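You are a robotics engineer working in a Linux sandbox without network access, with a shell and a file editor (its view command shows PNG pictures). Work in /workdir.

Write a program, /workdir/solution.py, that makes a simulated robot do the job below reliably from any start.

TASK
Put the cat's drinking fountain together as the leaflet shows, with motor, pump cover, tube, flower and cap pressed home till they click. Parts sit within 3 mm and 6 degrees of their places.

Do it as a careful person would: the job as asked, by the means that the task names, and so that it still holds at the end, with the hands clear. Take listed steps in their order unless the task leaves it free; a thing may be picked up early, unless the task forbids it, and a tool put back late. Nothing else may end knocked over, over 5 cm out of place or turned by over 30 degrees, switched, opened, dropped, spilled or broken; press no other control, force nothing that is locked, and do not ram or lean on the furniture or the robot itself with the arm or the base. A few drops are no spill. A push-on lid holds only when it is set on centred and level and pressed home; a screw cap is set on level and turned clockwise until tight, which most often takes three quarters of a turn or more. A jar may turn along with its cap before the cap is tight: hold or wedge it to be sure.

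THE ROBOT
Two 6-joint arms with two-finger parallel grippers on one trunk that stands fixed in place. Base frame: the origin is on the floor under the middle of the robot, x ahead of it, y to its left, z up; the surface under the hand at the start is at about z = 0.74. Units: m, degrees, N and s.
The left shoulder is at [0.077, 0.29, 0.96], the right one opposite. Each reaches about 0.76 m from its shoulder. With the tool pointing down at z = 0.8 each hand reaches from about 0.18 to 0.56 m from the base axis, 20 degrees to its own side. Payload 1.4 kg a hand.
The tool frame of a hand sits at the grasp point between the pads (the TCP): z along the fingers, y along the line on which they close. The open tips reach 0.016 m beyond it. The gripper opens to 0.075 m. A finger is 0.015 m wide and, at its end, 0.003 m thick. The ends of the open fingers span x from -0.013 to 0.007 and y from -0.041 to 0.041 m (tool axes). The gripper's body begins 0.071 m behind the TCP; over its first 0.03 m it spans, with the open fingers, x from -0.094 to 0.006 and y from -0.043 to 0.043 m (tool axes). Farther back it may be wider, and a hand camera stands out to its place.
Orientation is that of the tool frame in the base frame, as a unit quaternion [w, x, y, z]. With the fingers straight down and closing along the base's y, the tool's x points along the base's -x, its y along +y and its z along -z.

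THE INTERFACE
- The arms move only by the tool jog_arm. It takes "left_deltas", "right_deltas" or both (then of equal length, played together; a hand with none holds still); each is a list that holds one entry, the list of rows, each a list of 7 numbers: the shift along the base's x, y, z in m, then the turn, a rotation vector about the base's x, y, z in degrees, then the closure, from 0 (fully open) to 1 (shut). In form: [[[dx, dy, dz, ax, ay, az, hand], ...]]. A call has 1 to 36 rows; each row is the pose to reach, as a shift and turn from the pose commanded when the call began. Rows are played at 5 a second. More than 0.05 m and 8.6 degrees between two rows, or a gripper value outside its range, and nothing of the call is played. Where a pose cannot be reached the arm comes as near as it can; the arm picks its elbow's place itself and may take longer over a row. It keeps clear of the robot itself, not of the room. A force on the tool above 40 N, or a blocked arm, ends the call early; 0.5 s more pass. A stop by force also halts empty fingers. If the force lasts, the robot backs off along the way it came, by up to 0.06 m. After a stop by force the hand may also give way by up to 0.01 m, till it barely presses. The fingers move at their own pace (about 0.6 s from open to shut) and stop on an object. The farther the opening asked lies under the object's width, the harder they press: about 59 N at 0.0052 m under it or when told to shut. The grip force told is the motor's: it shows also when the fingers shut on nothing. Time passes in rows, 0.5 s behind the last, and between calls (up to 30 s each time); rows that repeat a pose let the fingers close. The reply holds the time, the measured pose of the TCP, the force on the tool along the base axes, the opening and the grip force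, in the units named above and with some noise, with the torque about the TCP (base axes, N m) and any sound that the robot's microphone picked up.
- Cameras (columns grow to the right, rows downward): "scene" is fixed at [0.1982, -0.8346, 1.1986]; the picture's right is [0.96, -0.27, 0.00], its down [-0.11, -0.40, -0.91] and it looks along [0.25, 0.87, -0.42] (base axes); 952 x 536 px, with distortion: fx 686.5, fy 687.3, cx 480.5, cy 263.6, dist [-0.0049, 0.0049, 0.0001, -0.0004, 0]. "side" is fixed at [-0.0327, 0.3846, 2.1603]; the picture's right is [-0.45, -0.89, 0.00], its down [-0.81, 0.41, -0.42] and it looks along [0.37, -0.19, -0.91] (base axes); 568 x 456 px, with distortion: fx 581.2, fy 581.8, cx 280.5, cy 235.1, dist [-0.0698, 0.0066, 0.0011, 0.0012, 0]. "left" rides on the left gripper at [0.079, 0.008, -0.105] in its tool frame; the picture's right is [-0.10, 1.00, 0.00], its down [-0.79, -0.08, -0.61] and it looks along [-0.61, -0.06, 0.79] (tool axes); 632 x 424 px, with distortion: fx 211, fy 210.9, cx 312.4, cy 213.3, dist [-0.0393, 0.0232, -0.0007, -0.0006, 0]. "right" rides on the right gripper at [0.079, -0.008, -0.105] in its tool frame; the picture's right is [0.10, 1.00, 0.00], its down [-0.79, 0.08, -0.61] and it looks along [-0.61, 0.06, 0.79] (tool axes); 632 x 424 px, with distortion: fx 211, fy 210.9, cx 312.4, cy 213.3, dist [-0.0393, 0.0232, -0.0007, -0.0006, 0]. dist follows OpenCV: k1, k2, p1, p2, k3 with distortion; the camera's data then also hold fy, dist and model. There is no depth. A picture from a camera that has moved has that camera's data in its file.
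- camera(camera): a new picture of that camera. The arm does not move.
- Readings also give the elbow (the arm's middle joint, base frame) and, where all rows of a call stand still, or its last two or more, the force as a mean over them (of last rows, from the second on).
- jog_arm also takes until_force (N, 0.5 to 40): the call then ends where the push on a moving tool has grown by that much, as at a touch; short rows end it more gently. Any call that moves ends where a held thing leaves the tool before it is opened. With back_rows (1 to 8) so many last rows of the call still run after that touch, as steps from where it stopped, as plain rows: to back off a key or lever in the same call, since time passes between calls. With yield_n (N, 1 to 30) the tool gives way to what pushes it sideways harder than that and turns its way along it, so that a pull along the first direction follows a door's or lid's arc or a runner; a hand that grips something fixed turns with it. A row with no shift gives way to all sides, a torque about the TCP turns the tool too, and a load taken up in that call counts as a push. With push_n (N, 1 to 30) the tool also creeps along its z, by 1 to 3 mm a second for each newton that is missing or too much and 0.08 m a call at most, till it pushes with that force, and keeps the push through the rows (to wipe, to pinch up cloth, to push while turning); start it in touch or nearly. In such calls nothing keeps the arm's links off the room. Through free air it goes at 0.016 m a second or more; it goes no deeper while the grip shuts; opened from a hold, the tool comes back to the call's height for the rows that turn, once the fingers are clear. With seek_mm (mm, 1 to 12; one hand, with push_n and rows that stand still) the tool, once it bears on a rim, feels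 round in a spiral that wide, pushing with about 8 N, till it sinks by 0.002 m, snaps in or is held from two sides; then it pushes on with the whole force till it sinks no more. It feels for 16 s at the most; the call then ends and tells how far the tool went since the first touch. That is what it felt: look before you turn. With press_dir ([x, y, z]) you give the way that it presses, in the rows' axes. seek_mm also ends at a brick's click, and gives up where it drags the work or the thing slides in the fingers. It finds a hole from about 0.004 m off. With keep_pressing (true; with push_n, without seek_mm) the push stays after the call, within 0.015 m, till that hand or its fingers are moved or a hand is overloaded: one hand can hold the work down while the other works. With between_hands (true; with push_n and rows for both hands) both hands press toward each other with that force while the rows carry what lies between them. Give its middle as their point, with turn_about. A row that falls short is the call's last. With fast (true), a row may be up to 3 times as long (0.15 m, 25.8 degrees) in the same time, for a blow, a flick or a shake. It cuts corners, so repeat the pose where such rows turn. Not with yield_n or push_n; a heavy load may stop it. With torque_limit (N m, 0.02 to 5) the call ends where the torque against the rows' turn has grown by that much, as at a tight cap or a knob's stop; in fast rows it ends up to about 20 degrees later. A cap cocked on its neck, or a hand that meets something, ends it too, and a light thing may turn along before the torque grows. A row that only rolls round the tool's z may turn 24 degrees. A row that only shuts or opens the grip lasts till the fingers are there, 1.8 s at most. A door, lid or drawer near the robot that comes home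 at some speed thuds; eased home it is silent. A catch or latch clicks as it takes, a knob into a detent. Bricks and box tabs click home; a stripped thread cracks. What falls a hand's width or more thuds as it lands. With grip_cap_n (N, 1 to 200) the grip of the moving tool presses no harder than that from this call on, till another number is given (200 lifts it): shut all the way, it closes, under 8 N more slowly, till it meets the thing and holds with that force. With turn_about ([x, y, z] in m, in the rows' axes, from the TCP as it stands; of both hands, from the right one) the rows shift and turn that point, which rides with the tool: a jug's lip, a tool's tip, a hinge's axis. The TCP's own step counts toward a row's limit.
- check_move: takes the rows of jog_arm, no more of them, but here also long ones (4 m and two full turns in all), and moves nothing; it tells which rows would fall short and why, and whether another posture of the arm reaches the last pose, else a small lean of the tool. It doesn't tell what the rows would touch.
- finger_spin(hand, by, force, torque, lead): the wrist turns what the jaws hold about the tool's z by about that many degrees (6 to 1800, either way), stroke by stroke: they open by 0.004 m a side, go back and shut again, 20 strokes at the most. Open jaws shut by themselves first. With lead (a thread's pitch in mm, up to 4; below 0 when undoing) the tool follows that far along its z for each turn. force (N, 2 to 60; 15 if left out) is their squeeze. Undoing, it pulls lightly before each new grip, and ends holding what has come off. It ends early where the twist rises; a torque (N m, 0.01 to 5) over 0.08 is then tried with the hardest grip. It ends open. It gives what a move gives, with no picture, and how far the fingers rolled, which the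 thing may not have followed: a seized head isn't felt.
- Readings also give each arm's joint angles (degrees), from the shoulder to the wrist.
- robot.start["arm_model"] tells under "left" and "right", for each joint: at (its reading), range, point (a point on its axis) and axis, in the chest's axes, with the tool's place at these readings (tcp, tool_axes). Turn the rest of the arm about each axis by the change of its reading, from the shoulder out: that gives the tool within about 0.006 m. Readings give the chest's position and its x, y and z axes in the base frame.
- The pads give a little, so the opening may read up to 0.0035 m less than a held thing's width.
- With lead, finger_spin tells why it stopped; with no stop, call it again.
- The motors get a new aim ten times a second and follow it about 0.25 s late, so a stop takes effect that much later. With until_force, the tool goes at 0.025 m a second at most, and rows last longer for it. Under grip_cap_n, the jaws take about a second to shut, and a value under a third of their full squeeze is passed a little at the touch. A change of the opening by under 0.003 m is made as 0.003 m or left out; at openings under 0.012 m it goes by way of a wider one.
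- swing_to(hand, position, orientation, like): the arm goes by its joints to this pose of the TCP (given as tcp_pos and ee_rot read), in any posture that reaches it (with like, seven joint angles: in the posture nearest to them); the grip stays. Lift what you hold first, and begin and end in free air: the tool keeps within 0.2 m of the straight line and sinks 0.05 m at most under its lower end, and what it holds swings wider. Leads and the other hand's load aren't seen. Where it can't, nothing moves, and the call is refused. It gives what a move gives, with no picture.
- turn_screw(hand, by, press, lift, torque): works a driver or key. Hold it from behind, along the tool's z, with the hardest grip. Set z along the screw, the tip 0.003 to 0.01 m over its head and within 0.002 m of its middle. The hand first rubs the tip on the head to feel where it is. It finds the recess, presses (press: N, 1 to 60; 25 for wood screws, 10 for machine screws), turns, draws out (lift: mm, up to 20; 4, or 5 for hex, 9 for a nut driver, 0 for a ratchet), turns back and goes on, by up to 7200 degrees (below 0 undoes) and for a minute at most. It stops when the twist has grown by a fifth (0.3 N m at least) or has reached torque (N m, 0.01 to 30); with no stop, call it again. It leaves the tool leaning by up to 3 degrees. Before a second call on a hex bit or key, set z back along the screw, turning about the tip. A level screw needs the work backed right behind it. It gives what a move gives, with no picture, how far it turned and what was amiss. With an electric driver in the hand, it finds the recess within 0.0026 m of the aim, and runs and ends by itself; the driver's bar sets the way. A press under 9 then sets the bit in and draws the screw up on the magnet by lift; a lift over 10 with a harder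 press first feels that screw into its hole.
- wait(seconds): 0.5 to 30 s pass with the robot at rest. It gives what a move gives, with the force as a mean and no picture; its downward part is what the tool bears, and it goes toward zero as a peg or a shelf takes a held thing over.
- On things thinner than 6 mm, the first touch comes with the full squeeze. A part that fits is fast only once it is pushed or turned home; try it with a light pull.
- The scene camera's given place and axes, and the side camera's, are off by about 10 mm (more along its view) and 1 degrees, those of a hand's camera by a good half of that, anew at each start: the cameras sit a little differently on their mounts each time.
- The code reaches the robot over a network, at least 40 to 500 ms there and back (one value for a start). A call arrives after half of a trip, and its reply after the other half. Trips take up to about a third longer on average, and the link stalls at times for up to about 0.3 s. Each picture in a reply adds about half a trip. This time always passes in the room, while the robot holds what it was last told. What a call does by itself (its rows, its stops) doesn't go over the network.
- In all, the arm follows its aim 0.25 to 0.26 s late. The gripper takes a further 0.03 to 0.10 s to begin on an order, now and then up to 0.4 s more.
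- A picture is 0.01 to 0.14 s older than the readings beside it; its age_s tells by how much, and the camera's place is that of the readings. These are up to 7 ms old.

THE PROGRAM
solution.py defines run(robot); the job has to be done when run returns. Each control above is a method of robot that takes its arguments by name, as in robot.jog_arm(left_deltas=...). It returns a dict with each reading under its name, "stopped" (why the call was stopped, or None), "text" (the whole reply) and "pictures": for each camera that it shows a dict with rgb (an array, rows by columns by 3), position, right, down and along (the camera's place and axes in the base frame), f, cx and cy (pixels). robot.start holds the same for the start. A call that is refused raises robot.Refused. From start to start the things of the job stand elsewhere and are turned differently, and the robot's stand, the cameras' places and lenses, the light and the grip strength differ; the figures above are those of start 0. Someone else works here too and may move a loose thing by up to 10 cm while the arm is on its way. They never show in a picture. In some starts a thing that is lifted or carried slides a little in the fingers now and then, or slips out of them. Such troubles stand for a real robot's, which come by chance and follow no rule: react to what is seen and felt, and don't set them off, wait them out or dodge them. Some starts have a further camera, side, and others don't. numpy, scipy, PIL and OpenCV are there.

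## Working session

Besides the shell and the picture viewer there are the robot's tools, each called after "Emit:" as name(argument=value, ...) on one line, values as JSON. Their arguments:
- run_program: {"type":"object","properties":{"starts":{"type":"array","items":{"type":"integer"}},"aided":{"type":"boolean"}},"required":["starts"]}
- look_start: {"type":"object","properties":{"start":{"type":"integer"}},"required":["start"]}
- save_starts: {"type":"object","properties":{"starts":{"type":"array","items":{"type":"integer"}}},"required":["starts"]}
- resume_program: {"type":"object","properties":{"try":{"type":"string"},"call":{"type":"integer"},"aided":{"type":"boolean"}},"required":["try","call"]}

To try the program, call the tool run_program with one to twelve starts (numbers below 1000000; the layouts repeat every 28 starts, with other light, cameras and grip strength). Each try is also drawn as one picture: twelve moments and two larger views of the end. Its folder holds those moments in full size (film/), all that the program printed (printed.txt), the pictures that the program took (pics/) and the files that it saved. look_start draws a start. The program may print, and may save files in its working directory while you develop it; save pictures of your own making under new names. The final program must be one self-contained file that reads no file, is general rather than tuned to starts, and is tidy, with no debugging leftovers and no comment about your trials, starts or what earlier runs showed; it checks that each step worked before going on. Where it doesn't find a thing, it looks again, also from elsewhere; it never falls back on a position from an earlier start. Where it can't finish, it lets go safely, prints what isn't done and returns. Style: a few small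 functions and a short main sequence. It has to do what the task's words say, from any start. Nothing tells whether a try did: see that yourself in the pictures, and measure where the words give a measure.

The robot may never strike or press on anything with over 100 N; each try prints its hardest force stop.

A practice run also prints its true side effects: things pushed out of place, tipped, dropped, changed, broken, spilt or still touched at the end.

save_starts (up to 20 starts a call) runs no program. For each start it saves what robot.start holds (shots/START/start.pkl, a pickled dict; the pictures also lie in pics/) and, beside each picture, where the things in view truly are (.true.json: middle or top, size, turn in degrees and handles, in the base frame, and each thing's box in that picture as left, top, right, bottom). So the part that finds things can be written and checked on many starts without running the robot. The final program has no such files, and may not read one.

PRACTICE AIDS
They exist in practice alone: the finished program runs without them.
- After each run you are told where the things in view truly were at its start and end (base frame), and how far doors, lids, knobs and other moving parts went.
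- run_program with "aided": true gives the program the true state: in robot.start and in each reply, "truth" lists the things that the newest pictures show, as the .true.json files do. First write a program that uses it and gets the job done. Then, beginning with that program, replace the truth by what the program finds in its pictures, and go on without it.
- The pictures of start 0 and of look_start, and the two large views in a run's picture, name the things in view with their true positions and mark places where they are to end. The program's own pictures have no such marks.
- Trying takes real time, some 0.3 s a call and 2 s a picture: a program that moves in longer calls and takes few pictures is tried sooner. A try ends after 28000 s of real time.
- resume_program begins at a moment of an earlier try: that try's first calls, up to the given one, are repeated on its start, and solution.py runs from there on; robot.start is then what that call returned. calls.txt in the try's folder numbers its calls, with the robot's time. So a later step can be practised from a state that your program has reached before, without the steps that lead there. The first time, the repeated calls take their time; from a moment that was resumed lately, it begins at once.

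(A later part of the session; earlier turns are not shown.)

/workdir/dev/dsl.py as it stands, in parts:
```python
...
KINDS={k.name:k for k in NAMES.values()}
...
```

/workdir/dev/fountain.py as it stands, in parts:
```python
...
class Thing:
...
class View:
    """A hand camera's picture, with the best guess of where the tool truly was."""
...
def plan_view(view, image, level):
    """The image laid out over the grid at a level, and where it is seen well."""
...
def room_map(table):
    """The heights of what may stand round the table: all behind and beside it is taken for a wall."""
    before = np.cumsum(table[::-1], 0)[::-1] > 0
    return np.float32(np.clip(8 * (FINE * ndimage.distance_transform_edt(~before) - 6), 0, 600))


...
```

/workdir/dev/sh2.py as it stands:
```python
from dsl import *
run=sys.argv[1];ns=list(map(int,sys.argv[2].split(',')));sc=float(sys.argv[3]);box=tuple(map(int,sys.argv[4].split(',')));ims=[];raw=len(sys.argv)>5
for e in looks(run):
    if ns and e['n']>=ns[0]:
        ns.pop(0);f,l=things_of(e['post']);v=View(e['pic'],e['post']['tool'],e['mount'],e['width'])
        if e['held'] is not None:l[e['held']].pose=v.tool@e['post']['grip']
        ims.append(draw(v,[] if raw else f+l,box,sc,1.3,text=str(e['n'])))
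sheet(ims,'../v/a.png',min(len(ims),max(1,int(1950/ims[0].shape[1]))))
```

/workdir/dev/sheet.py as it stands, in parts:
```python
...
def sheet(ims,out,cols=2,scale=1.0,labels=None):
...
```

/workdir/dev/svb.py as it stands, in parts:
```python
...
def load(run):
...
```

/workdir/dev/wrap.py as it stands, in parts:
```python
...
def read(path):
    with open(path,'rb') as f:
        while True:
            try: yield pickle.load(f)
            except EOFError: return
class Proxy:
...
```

```bash
cd /workdir/dev; cat lab.py ed.py wrap.py stub.py; cat q; cat w2.py; cat t11.py; ls /workdir/runs | tail -30
```

```text
# offline helpers
import sys,glob,pickle,types,os
os.environ.setdefault('OMP_NUM_THREADS','1');os.environ.setdefault('OPENBLAS_NUM_THREADS','1')
import numpy as np,cv2
np.set_printoptions(precision=1,suppress=True,linewidth=200)
def build():
    src=''.join(open(f).read() for f in sorted(glob.glob('/workdir/src/[a-z]_*.py')))
    open('/workdir/dev/fountain.py','w').write(src);return src
build()
import fountain as F
from fountain import *
from sheet import sheet
NAMES={'fountain basin':BASIN,'pump motor':MOTOR,'pump rotor':ROTOR,'pump cover':COVER,'pump sleeve':SLEEVE,'riser tube':TUBE,'mineral cartridge':CARTRIDGE,'level float':FLOAT,'filter holder':HOLDER,'carbon filter':FILTER,'drinking dish':DISH,'flower spout':FLOWER,'bubbler cap':CAP}
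def reading(o,h):
    q=o[h+'_ee_rot'];T=shift(*1000*np.array(o[h+'_tcp_pos']));T[:3,:3]=Rotation.from_quat(q,scalar_first=True).as_matrix();return T
def true_things(truth):
    out=[]
    for t in truth:
        k=NAMES.get(t['name'])
        if k is None: continue
        c=1000*np.array(t['centre'])
        if t['tilt']>45: P=shift(*c)@turn('z',t['yaw'])@turn('y',t['tilt'])@shift(0,0,-k.height/2)
        else: P=shift(c[0],c[1],1000*t['foot_top_z'][0])@turn('z',t['yaw'])
        out.append(Thing(k,P))
    return out
def shots(name):
    """(hand, picture, reading, opening, truth, tag, reply)"""
    L=pickle.load(open('/workdir/dev/'+name+'.pkl','rb'));out=[]
    for e in L:
        o=e['o']
        if 'left_tcp_pos' in o:last=o
        for c,d in o['pictures'].items():
            if c in('left','right'): out.append(types.SimpleNamespace(hand=c,pic=d,tool=reading(last,c),w=1000*last[c+'_width'],truth=o.get('truth'),tag=e['tag'],o=last,call=e['name']))
    return out
def err(A,B):
    D=inv(A)@B;return np.r_[D[:3,3],Rotation.from_matrix(D[:3,:3]).as_rotvec(degrees=True)]
def draw(view,things,box=None,sc=1.0,gain=1.3,scene=None,text=None):
    x0,y0,x1,y1=box or (0,0,view.rgb.shape[1],view.rgb.shape[0])
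    im=cv2.warpAffine(view.rgb[...,::-1].astype(np.uint8),np.array([[sc,0,-sc*x0],[0,sc,-sc*y0]],float),(int((x1-x0)*sc),int((y1-y0)*sc)),flags=cv2.INTER_CUBIC)
    im=(255*(im/255.)**(1/gain)).astype(np.uint8)
    for t in things:
        e=visible_edges(view,t,things if scene is None else scene)
        if len(e.side)==0: continue
        uv=view.project(apply(t.pose,e.points));off,sure=view.find_edges(uv,e.normals,e.side,1.5)
        for u,g in zip(uv,(sure>.5)&(abs(off)<.8)): cv2.circle(im,tuple(np.round((u-[x0,y0])*sc*16).astype(int)),12 if sc<2 else 18,(0,255,0) if g else (0,0,255),-1,cv2.LINE_AA,4)
    if text: cv2.putText(im,text,(4,16),0,.5,(0,255,255),1,cv2.LINE_AA)
    return im
def sub(f,a,b,all=False):
    f='/workdir/src/'+[n for n in __import__('os').listdir('/workdir/src') if n.startswith(f+'_')][0]
    s=open(f).read();assert a in s,(f,a);assert all or s.count(a)==1,(f,a,s.count(a));open(f,'w').write(s.replace(a,b))
def put(f,start,end,new):
    """replaces from the line starting with start up to (not including) end"""
    f='/workdir/src/'+[n for n in __import__('os').listdir('/workdir/src') if n.startswith(f+'_')][0]
    s=open(f).read();i=s.index(start);j=s.index(end,i+1) if end else len(s);open(f,'w').write(s[:i]+new+s[j:])
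# development wrapper: logs every call for offline replay, and prints errors against the truth
import os,sys,pickle,time,zlib,traceback,functools
os.environ.setdefault('OMP_NUM_THREADS','1');os.environ.setdefault('OPENBLAS_NUM_THREADS','1')
import numpy as np,cv2
cv2.setNumThreads(1)
np.set_printoptions(precision=1,suppress=True,linewidth=200)
NAMES={'fountain basin':'basin','pump motor':'motor','pump rotor':'rotor','pump cover':'pump cover','pump sleeve':'sleeve','riser tube':'tube','mineral cartridge':'cartridge','level float':'float','filter holder':'filter holder','carbon filter':'filter','drinking dish':'dish','flower spout':'flower','bubbler cap':'cap'}
class End(BaseException): pass
def read(path):
    with open(path,'rb') as f:
        while True:
            try: yield pickle.load(f)
            except EOFError: return
class Proxy:
    def __init__(s,robot,replay=None,upto=None,out='log.pkl'):
        s.r=robot;s.n=0;s.upto=upto;s.old=read(replay) if replay else None
        s.f=open(out,'wb') if out else None;s.truth=[];s.Refused=robot.Refused if robot else RuntimeError
        s.start=next(s.old)[2] if replay else robot.start;s.rec('start',{},s.start)
    def rec(s,name,kw,o):
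        if s.f: pickle.dump((name,kw,o),s.f);s.f.flush()
        s.o=o
        if o.get('truth'): s.truth=o['truth']
    def __getattr__(s,name):
        def call(**kw):
            s.n+=1
            if s.old and (s.upto is None or s.n<=s.upto):
                e=next(s.old,None)
                if e is None or e[0]!=name: raise End('replay ends at %d: %s'%(s.n,e and e[0]))
                o=e[2]
            elif s.r is None: raise End('upto')
            else: o=getattr(s.r,name)(**kw)
            s.rec(name,kw,o);return o
        return call
def instrument(F,P,out):
    def say(*a): print('#%d'%P.n,*a,file=out,flush=True)
    def true(t):
        c=[u for u in P.truth if NAMES.get(u['name'])==t.kind.name]
        return min(c,key=lambda u:np.linalg.norm(1000*np.array(u['centre'])-t.middle)) if c else None
    def terr(t):
        u=true(t);return 1000*np.array(u['centre'])-t.middle if u else np.full(3,np.nan)
    S={}
    def heldinfo(arm):
        w=S.get('w');t=arm.held
        if not(t and w and w.fountain):return ''
        u,b=true(t),true(w.basin)
        if not(u and b):return ''
        est=F.Thing(t.kind,arm.tool@arm.grip)
        d=(1000*(np.array(u['centre'])-b['centre'])-(est.middle-w.basin.middle))
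        return 'relerr %s foot %.1f/%.0f tilt %.1f/%d'%(d,est.pose[2,3]-740,1000*u['foot_top_z'][0]-740,np.degrees(np.arccos(min(1,est.pose[2,2]))),u['tilt'])
    mv=F.Arm.move
    def move(arm,*a,**k):
        try: return mv(arm,*a,**k)
        finally:
            ex=[l[:150] for l in arm.reply['text'].split('\n') if not l.startswith(('left_','right_','chest','time_s','stops so','left joints','right joints'))]
            say('   jog',arm.hand[0],sys._getframe(2 if sys._getframe(1).f_code.co_name in('nudge','rise') else 1).f_code.co_name,arm.tool[:3,3],'lag',arm.lag,'F %.1f w %.1f'%(arm.push,arm.width),heldinfo(arm),*ex)
    F.Arm.move=move
    mt=F.Workplace.match
    def match(w,view):
        S['w']=w;S['view']=view;t0=view.tool;mt(w,view);a=view.arm
        say('  look',a.hand[0],'corr',F.step_between(t0,view.tool),'held %.2f'%a.held_share if a.held else '',heldinfo(a),' '.join('%s %d/%.0f'%(t.kind.name[-6:][:4],c,100*s) for t,(c,s) in getattr(w,'shares',{}).items() if c>0 and (s<.7 or t.kind is F.BASIN)))
    F.Workplace.match=match
    wa=F.Workplace.watch
    def watch(w,arm,own):
        v=wa(w,arm,own);say('  watch',heldinfo(arm));return v
    F.Workplace.watch=watch
    lo=F.Workplace.lose
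    def lose(w,t):
        say('LOSE',t.kind.name,t.middle,'true off',terr(t));lo(w,t)
    F.Workplace.lose=lose
    fo=F.Workplace.follow
    def follow(w,view,group,*a):
        p=group[0].middle;r=fo(w,view,group,*a);say('  follow',group[0].kind.name,p,'->',group[0].middle,r,'true off',terr(group[0]));return r
    F.Workplace.follow=follow
    def traced(name,after=None):
        fn=getattr(F,name,None)
        if fn is None:return
        def short(a):
            if isinstance(a,F.Thing):return '%s%s'%(a.kind.name,a.middle)
            if isinstance(a,F.Kind):return a.name
            if isinstance(a,F.Arm):return a.hand
            if isinstance(a,np.ndarray):return str(a) if a.size<7 else str(a.reshape(-1,4,4)[0,:3,3]) if a.shape[-2:]==(4,4) else ''
            return '' if hasattr(a,'fountain') else str(a)[:60]
        def g(*a,**k):
            say(name.upper(),*map(short,a))
            try:r=fn(*a,**k)
            except F.Trouble as e:
                if not hasattr(e,'said'):e.said=1;say('TROUBLE',type(e).__name__,e)
                raise
            if after:after(r,*a)
            return r
        setattr(F,name,g)
    def aft_survey(r,w,*a):say(' map',len(w.things),[k.name for k in w.missing()],' '.join('%s%s'%(t.kind.name[-6:],terr(t)[:2].round()) for t in w.things),[a.error for a in w.arms])
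    def aft_move(m,w,t,*a):
        if m:
            T=t.pose@m.grasp;say(' plan',m.arm.hand,'lean %.0f r %.0f'%(F.angle_of(-m.grasp[2,0],-m.grasp[2,2]),np.linalg.norm((T[:3,3]-m.arm.base)[:2])),'joints',m.arm.joints_for(T).round(),'to',m.place[:3,3],m.is_seat)
        else: say(' no plan')
    def aft_insert(r,w,*a):
        t=w.fountain[-1];u=true(t);say(' seated',t.kind.name,'off',terr(t)-terr(w.basin),u and (u['foot_top_z'],u['tilt'],u['yaw']),true(w.basin) and true(w.basin)['yaw'],'check %d/%.2f %.1f'%(*w.check[0],w.check[1]),w.check[2],'due',w.clicks_due)
    traced('survey',aft_survey);traced('next_move',aft_move);traced('insert',aft_insert)
    for n in('pick','put_down','slide_basin','enter','sink','press','come_to_watch','release','let_go','drag','press_on','rescue','check_seated','fetch','clear'):traced(n)
    return S
def main(robot,replay=None,upto=None):
    import fountain as F
    __import__('shutil').copy('/workdir/dev/fountain.py','used.txt');P=Proxy(robot,replay,upto);out=open('trace.txt','w');instrument(F,P,out);t=time.time()
    try: F.run(P)
    except Exception: traceback.print_exc(file=out);print(traceback.format_exc().split('\n')[-2])
    out.flush();print('calls',P.n,'real %.0f cpu %.0f'%(time.time()-t,time.process_time()))
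import sys
sys.path.insert(0,'/workdir/dev')
import wrap
def run(robot): wrap.main(robot)
#!/bin/bash
# q RUN from to : compact trace
./p $1 $2 $3 400 | sed 's/ jog / /;s/relerr /e/;s/ tilt / t/;s/ foot / f/;s/ lag / L/;s/ look / @/;s/ corr / /;s/ held / h/' | cut -c1-${4:-125}
from dsl import *
import dataclasses
D=pickle.load(open('watch.pkl','rb'))
def cover(v,tool,opening):
    covers=both_fingers(np.r_[FINGER_OUTER,FINGER_INNER,FINGER_ROOT],opening)+[PALM]
    m=outline_mask(v.rgb.shape,[v.project(apply(tool,p)) for p in covers]);v.clear=v.clear*(1-cv2.dilate(m,np.ones((5,5),np.uint8)))
rp0=F.rim_points
def mk_rp(far,grow):
    def rp(rim,eye):
        if not rim.dots:return rp0(rim,eye)
        radius=rim.radius;arc=np.radians(np.arange(0,360*(norm(eye)<far),60))
        outward,sides=np.c_[np.cos(arc),np.sin(arc),0*arc],rim.dots
        points=max(2 if rim.dots>8 else 1.4,grow*norm(eye))*outward+[radius,0,0]
        turns=turn('z',np.arange(sides)*360/sides)
        points=apply(turns,points).reshape(-1,3)+[rim.x,rim.y,rim.height];outward=apply(turns,outward).reshape(-1,3)
        near=(outward*(eye-points)).sum(1,keepdims=True)>0
        return points,np.cross([0,0,1],outward),outward,np.where(near,*rim.sides)
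    return rp
def trial(kind,mask=False,far=260,grow=0,rims=None,reps=3,twice=False,show=False,fn=None):
    F.rim_points=mk_rp(far,grow);rng=np.random.default_rng(0);R=[];by={}
    for e in D:
        f,l=things_of(e['post']);h=l[e['held']]
        if h.kind is not kind:continue
        if rims:h.kind=dataclasses.replace(kind,rims=rims)
        o=e['other'];true=shifted(e['post']['tool']@e['post']['grip'],e['d'])
        for r in range(reps):
            v=View(o['pic'],o['post'],o['mount'],o['width']);h.pose=shifted(true,rng.normal(0,[2.5,2.5,3]))
            if mask:cover(v,h.pose@inv(e['post']['grip']),e['width'])
            if fn:m=fn(v,h,f+l)
            else:
                m=fit(v,[on_table(h,4,4,1,1.5)],f+l)[h]
                if twice:m=fit(v,[on_table(h,4,4,1,1.5)],f+l,search=False)[h]
            d=true[:3,3]-h.pose[:3,3];s=unit((v.eye-h.middle)*[1,1,0])
            R.append([d@s,d@np.cross([0,0,1],s),d[2],m.share,norm(v.eye-h.middle)]);by.setdefault(e['run'],[]).append(R[-1])
    R=np.array(R);np.set_printoptions(precision=2)
    print(kind.name,'mask',mask,'far',far,grow,'n',len(R),'mean',R.mean(0),'rms',np.sqrt((R[:,:3]**2).mean(0)),'p90',np.percentile(abs(R[:,:3]),90,axis=0),'>2.5: %.2f'%(norm(R[:,:2],axis=1)>2.5).mean(),flush=True)
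    if show:
        for k,x in by.items():print('   ',k,np.mean(x,0),np.std(x,0)[:3])
if __name__=='__main__':
    trial(DISH,show=True)
    trial(DISH,True)
    trial(DISH,True,400)
    trial(DISH,True,400,.009,show=True)
    trial(HOLDER,show=True)
    trial(HOLDER,True)
    trial(HOLDER,True,400)
from lab import *
import time
L=pickle.load(open('../layouts.pkl','rb')) if 0 else None
def world(i):
    import json
    st=pickle.load(open(f'../shots/{i}/start.pkl','rb'));w=Workplace(types.SimpleNamespace(start=st));seen={}
    for f in glob.glob(f'../shots/{i}/pics/*.true.json'):
        for t in json.load(open(f))['things']: seen[t['name'],tuple(t.get('centre',()))]=t
    T=true_things(list(seen.values()));w.fountain=[t for t in T if t.kind is BASIN];w.loose=[t for t in T if t.kind is not BASIN]
    b=w.basin.middle;X,Y=np.meshgrid(np.arange(405*2//2*1+1)*2+119,np.arange(780)*2-781,indexing='ij');X=X[:len(w.table)];Y=Y[:len(w.table)]
    front=min(45*np.floor((b[0]-190-5)/45)+5,min(t.middle[0]-t.kind.radius for t in T)-8)
    w.table=((X>front)&(X<front+520)&(Y<b[1]+680)&~((abs(Y-b[1])<210)&(X>front+335)))|(cv2.dilate(height_map(w.things),disc(14))>0);w.room=room_map(w.table)
    return w
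def do(w,t,barred=None):
    o=''
    for _ in range(4):
        m=next_move(w,t,barred)
        if m is None:
            if barred is not None:return o+'FAIL'
            a=w.nearest(t.middle);way=unit((a.base-t.middle)*[1,1,0]);by=(110 if t.kind.square else 230)*way;mg=max(14,60-t.kind.radius)
            for u in in_the_way(w,swept(t,by,mg)):
                if u is not t:o+='[%s %s]'%(u.kind.name[-4:],do(w,u,swept(t,by,mg+14)))
            if next_move(w,t) is None:
                try:T=t.pose@dragging_grasp(w,a,t)
                except Trouble:w.loose.append(t);return o+'FAIL'
                o+='DRAG%.0f'%np.degrees(np.arccos(-T[2,2]));t.pose=shifted(t.pose,100*way)
            continue
        o+='%s%.0f'%(m.arm.hand[0],angle_of(-m.grasp[2,0],-m.grasp[2,2]))
        if m.is_seat: t.pose=w.basin.pose@m.place;w.loose.remove(t);w.fountain.append(t);return o
        t.pose=m.place
        if barred is not None and t not in in_the_way(w,barred): return o
    return o+'LOOP'
if __name__=='__main__':
  for i in map(int,sys.argv[1:]):
    w=world(i);t0=time.time();by=basin_shift(w);o=[]
    if by.any():
        area=swept(w.basin,by,14)
        for t in in_the_way(w,area): o.append('(%s %s)'%(t.kind.name[-4:],do(w,t,cv2.dilate(np.uint8(area),disc(14))>0)))
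        try: a,g=wall_grasp(w,by)
        except Trouble: o.append('NOSLIDE')
        w.basin.pose=shifted(w.basin.pose,by)
    for k in STEPS:
        ts=[t for t in w.loose if t.kind is k]
        if ts:
            r=do(w,ts[0]);o.append(k.name[-4:]+':'+r)
            if 'FAIL' in r:w.loose.remove(ts[0]);continue
            p=w.fountain[-1] if k.faces else w.fountain[5] if k is DISH else None
            if p:
                try:
                    a,g,op=pressing_grasp(w,p);T=raised(p.pose@g,-4);G=w.ground(p);c=G.crowding(apply(T[None],hand_points(op)))[0]
                    o[-1]+='/%s%.0fc%.0f'%(a.hand[0],angle_of(-g[2,0],-g[2,2]),c)+('top' if p.kind is TUBE and op<12 else '')
                except Trouble:o[-1]+='/NOPRESS'
    print(i,'%.0fs'%(time.time()-t0),by[:2],[round(norm((w.basin.middle-a.base)[:2])) for a in w.arms],' '.join(x for x in o if any(y in x for y in ('FAIL','LOOP','NO','DRAG','idge','tube','dish','ower','cap'))),flush=True)
015_start9
016_start0
017_start0
018_start1
018_start12
018_start4
018_start5
019_start1
019_start12
019_start4
019_start5
020_start10
020_start3
021_start12
021_start4
021_start5
021_start8
022_start10
022_start3
022_start4
022_start5
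023_start4
024_start29
024_start37
024_start4
024_start42
024_start44
024_start49
024_start54
024_start55
```

```bash
cd /workdir/dev; cat dsl.py mkds.py mock.py sheet.py; cat g2.py
```

```text
from lab import *
import wrap
KINDS={k.name:k for k in NAMES.values()}
def looks(*runs):
    for f in sorted(glob.glob('ds/*.pkl')):
        if runs and not any(r in f for r in runs): continue
        for e in wrap.read(f):
            if e['run']=='015_start19' and e['n']>760: break
            yield e
def things_of(st): return [Thing(KINDS[n],p.copy()) for n,p in st['f']],[Thing(KINDS[n],p.copy()) for n,p in st['l']]
def true_of(e,t):
    c=[u for u in e['truth'] if NAMES.get(u['name']) is t.kind]
    u=min(c,key=lambda u:norm(1000*np.array(u['centre'])-t.middle)) if c else None
    return u if u and norm(1000*np.array(u['centre'])-t.middle)<15 else None
def anchored(e):
    """view and things placed by the truth"""
    f,l=things_of(e['post']);v=View(e['pic'],e['post']['tool'].copy(),e['mount'],e['width']);held=None if e['held'] is None else l[e['held']]
    if held:held.pose=v.tool@e['post']['grip']
    out=[];offs=[]
    for t in f+l:
        u=true_of(e,t)
        if not u or (u['tilt']>3 and t is not held):continue
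        if t.lying: continue
        c=1000*np.array(u['centre']);d=c-t.middle
        if u['tilt']==0 and t is not held and t in l: d[2]=TABLE-t.pose[2,3]
        if t in f and t.kind is not BASIN: d[2]=TABLE+t.kind.home-t.pose[2,3]
        if t.kind is BASIN:d[2]=TABLE-t.pose[2,3]
        offs.append((norm(t.middle-v.eye),d));t.pose=shifted(t.pose,d)
        if t.kind.square:
            dy=(u['yaw']-angle_of(t.pose[1,0],t.pose[0,0])+45)%90-45;t.pose=t.pose@turn('z',dy)
        out.append(t)
    if offs:v.tool=shifted(v.tool,min(offs,key=lambda o:o[0])[1])
    return v,out,held,f+l
def ids(t,eye):
    n=[len(rim_points(r,eye)[0]) for r in t.kind.rims]+[len(flank_points(s,eye)[0]) for s in t.kind.solids]
    return np.repeat(np.arange(len(n)),n)
# replays runs with the code they ran with and stores each look with the state before and after it
import sys,os,types,pickle
os.environ.setdefault('OMP_NUM_THREADS','1');os.environ.setdefault('OPENBLAS_NUM_THREADS','1')
import numpy as np,wrap
from multiprocessing import Pool
def state(w): return dict(f=[(t.kind.name,t.pose.copy()) for t in w.fountain],l=[(t.kind.name,t.pose.copy()) for t in w.loose])
def job(run):
    F=types.ModuleType('used');sys.modules['used']=F;exec(open('/workdir/runs/%s/used.txt'%run).read(),F.__dict__)
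    P=wrap.Proxy(None,'/workdir/runs/%s/log.pkl'%run,None,None);out=open('ds/%s.pkl'%run,'wb');_look=F.Workplace.look;_view=F.Arm.view;V={};F.print=lambda *a:0
    def view(a):
        t,d=a.tool,a.doubt(a.reading);v=_view(a);pic=dict(P.o['pictures'][a.hand]);pic['rgb']=np.asarray(pic['rgb'],np.uint8)
        V[a.hand]=dict(hand=a.hand,pic=pic,mount=a.mount,width=a.width,reading=a.reading,tool=t,doubt=d,view=v);return v
    F.Arm.view=view
    def look(w,arm,**kw):
        V.clear();pre=state(w);pre.update(tool=arm.tool,grip=None if arm.held is None else arm.grip.copy(),doubt=arm.doubt(arm.reading));held=w.loose.index(arm.held) if arm.held else None;h=arm.held
        v=_look(w,arm,**kw);post=state(w);post.update(tool=arm.tool,grip=None if arm.held is None else arm.grip.copy())
        if h is not None and (h not in w.loose or w.loose.index(h)!=held):return v
        fr=sys._getframe(1);names=[]
        while fr and len(names)<4:names.append(fr.f_code.co_name);fr=fr.f_back
        for x in V.values():x['post']=x.pop('view').tool
        own=V.pop(arm.hand)
        pickle.dump(dict(run=run,n=P.n,hand=arm.hand,pic=own['pic'],mount=arm.mount,width=arm.width,reading=arm.reading,pre=pre,post=post,held=held,truth=P.truth,where=names,other=next(iter(V.values()),None)),out)
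        return v
    F.Workplace.look=look
    try:F.run(P)
    except BaseException as e:print(run,P.n,repr(e)[:80])
if __name__=='__main__':Pool(2,maxtasksperchild=1).map(job,sys.argv[1:],1)
# logic-only dry run: ideal arm, no pictures
from t11 import *
import wrap,io,random
class R:
    Refused=RuntimeError
    def __init__(s,st):s.start=st;s.o={k:v for k,v in st.items() if k!='pictures'};s.o['text']='';s.w=None;s.depth=0
    def camera(s,camera):return dict(s.o,text='')
    def jog_arm(s,**kw):
        h='left' if 'left_deltas' in kw else 'right';rows=np.array(kw[h+'_deltas'][0]);a=s.w.arms[h=='right'];assert len(rows)<=36
        d=np.diff(np.r_[np.zeros((1,7)),rows],axis=0);assert norm(d[:,:3],axis=1).max()<.05
        T=stepped(reading(s.o,h),rows[-1,:6]*[1000,1000,1000,1,1,1]);o=s.o=dict(s.o,text='',stopped=None)
        o[h+'_tcp_pos']=T[:3,3]/1000;o[h+'_ee_rot']=Rotation.from_matrix(T[:3,:3]).as_quat(scalar_first=True)
        tip=apply(T,np.array([0,0,PAD]));near=[t for t in s.w.things if norm(apply(t.pose,np.array([0,0,t.kind.grip+7]))-tip)<12]
        o[h+'_width']=max(75*(1-rows[-1,6]),a.held.kind.width-1.5 if a.held else near[0].kind.width-1.5 if near else 0)/1000
        st=__import__('inspect').stack(0)
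        if any(f.function=='press' for f in st) and not any(f.function=='press_on' and f.frame.f_locals['thing'].kind is F.CARTRIDGE for f in st):o['text']='heard: snap'
        return o
def look(w,arm,pushed=False):
    w.seen=list(w.things);arm.held_share=1
    if arm.held:arm.held.pose=arm.tool@arm.grip
    return types.SimpleNamespace(eye=arm.tool[:3,3]+100)
for i in map(int,sys.argv[1:]):
    w=world(i);r=R(w.arms[0].robot.start);r.w=w;P=wrap.Proxy(r,out=None)
    if i==int(sys.argv[1]):
        F.Workplace.look=look;F.fit=lambda v,b,*a,**k:{t:Match(50,1) for x in b for t in x.things};F.survey=lambda w:None;F.search=lambda w:None;W=F.Workplace
        wrap.instrument(F,P,open('mock.txt','w'))
    for a in w.arms:a.robot=P
    F.Workplace=lambda robot:w
    for k in w.missing():w.loose.append(Thing(k,free_places(w,Thing(k,w.basin.pose),w.ground())[0]))
    t0=time.time();F.run(P);print(i,P.n,'calls %.0fs'%(time.time()-t0))
    F.Workplace=W
import sys,cv2,numpy as np
def sheet(ims,out,cols=2,scale=1.0,labels=None):
    ims=[cv2.imread(i) if isinstance(i,str) else i for i in ims]
    H=max(i.shape[0] for i in ims);W=max(i.shape[1] for i in ims)
    o=[]
    for k,i in enumerate(ims):
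        c=np.zeros((H,W,3),np.uint8);c[:i.shape[0],:i.shape[1]]=i
        c=cv2.resize(c,None,fx=scale,fy=scale,interpolation=cv2.INTER_CUBIC if scale>1 else cv2.INTER_AREA)
        if labels: cv2.putText(c,str(labels[k]),(4,16),0,.5,(0,255,255),1,cv2.LINE_AA)
        o.append(c)
    while len(o)%cols:o.append(o[0]*0)
    cv2.imwrite(out,np.vstack([np.hstack(o[k:k+cols]) for k in range(0,len(o),cols)]))
if __name__=='__main__':
    sheet(sys.argv[4:],sys.argv[1],int(sys.argv[2]),float(sys.argv[3]),[a.split('/')[-1] for a in sys.argv[4:]])
import pickle,sys
R=pickle.load(open('g1.pkl','rb'))
for k in sys.argv[1:]:
    print(k)
    for r in R:
        if r['k']==k and r['run']>'021':print('%-12s %4d foot %5.1f eq %5.1f true %5.1f | off %4.1f %4.1f | err s %4.1f c %4.1f z %4.1f tan %.1f tilt %.0f/%d'%(r['run'],r['n'],r['foot'],r['foot']-r['s']*r['tan'],r['tfoot'],r['s'],r['c'],r['ds'],r['dc'],r['dz'],r['tan'],r['tilt'],r['tt']))
```

```bash
cd /workdir/dev; cat > tm.py <<'E'
# replays the survey of runs and draws the table and room maps over a mosaic
import sys,os,types,pickle
os.environ.setdefault('OMP_NUM_THREADS','1');os.environ.setdefault('OPENBLAS_NUM_THREADS','1')
import numpy as np,wrap,cv2
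from multiprocessing import Pool
class Done(BaseException):pass
def job(run):
    F=types.ModuleType('used');sys.modules['used']=F;exec(open('/workdir/runs/%s/used.txt'%run).read(),F.__dict__)
    P=wrap.Proxy(None,'/workdir/runs/%s/log.pkl'%run,None,None);tm=F.table_map;S={}
    def table_map(views,things):
        S['table']=tm(views,things);S['things']=[(t.kind.name,t.pose) for t in things]
        S['views']=[dict(rgb=v.rgb.astype(np.uint8),tool=v.tool,mount=v.mount,f=v.focal[0],fy=v.focal[1],cx=v.centre[0],cy=v.centre[1],dist=v.lens) for v in views]
        raise Done
    F.table_map=table_map
    try:F.run(P)
    except Done:pickle.dump(S,open('ds/sv_%s.pk'%run,'wb'))
if __name__=='__main__':Pool(2,maxtasksperchild=1).map(job,sys.argv[1:],1)
E
time python tm.py 024_start29 024_start37 024_start4 024_start42 024_start44 024_start49 024_start54 024_start55 022_start10 022_start3 022_start5 021_start8 021_start12
cat > tm2.py <<'E'
from dsl import *
ims=[]
for run in sys.argv[1:]:
    S=pickle.load(open('ds/sv_%s.pk'%run,'rb'));views=[View(v,v['tool'],v['mount'],75) for v in S['views']];things=[Thing(KINDS[n],p) for n,p in S['things']]
    best=np.full(GRID.shape[:2],1e9);im=np.zeros(GRID.shape,np.float32)
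    for v in views:
        c,seen=plan_view(v,v.rgb,TABLE);d=np.where(seen>0,norm(GRID-v.eye,axis=-1),1e9);m=d<best;im[m]=c[m];best[m]=d[m]
    im=cv2.resize(im[...,::-1].astype(np.uint8),None,fx=2,fy=2);table=table_map(views,things);room=room_map(table)
    for mask,col in((table,(0,255,0)),(room>0,(0,0,255)),(room>250,(255,0,255))):
        cs,_=cv2.findContours(np.uint8(mask),cv2.RETR_LIST,cv2.CHAIN_APPROX_NONE);cv2.drawContours(im,cs,-1,col,1)
    im=np.ascontiguousarray(im[::-1,::-1]);cv2.putText(im,run,(4,16),0,.5,(0,255,255),1);ims.append(im)
sheet(ims,'v/a.png',2,1.0)
E
python tm2.py 024_start29 024_start37 024_start42 024_start44 024_start49 024_start55
```

```text
real	2m38.884s
user	4m44.787s
sys	0m9.487s
```

View /workdir/dev/v/a.png

```text
The path /workdir/dev/v/a.png does not exist. Please provide a valid path.
```

```bash
cd /workdir/dev; ls -d v ../v; grep -n "a.png" sh2.py; ls ds/sv*
```

```text
../v
8:sheet(ims,'../v/a.png',min(len(ims),max(1,int(1950/ims[0].shape[1]))))
ds/sv_021_start12.pk
ds/sv_021_start8.pk
ds/sv_022_start10.pk
ds/sv_022_start3.pk
ds/sv_022_start5.pk
ds/sv_024_start29.pk
ds/sv_024_start37.pk
ds/sv_024_start4.pk
ds/sv_024_start42.pk
ds/sv_024_start44.pk
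ds/sv_024_start49.pk
ds/sv_024_start54.pk
ds/sv_024_start55.pkls: cannot access 'v': No such file or directory
```

```bash
cd /workdir/dev; sed -i "s#'v/a.png'#'../v/a.png'#" tm2.py; python tm2.py 024_start29 024_start37 024_start42 024_start44 024_start49 024_start55
```

```text
(no output)
```

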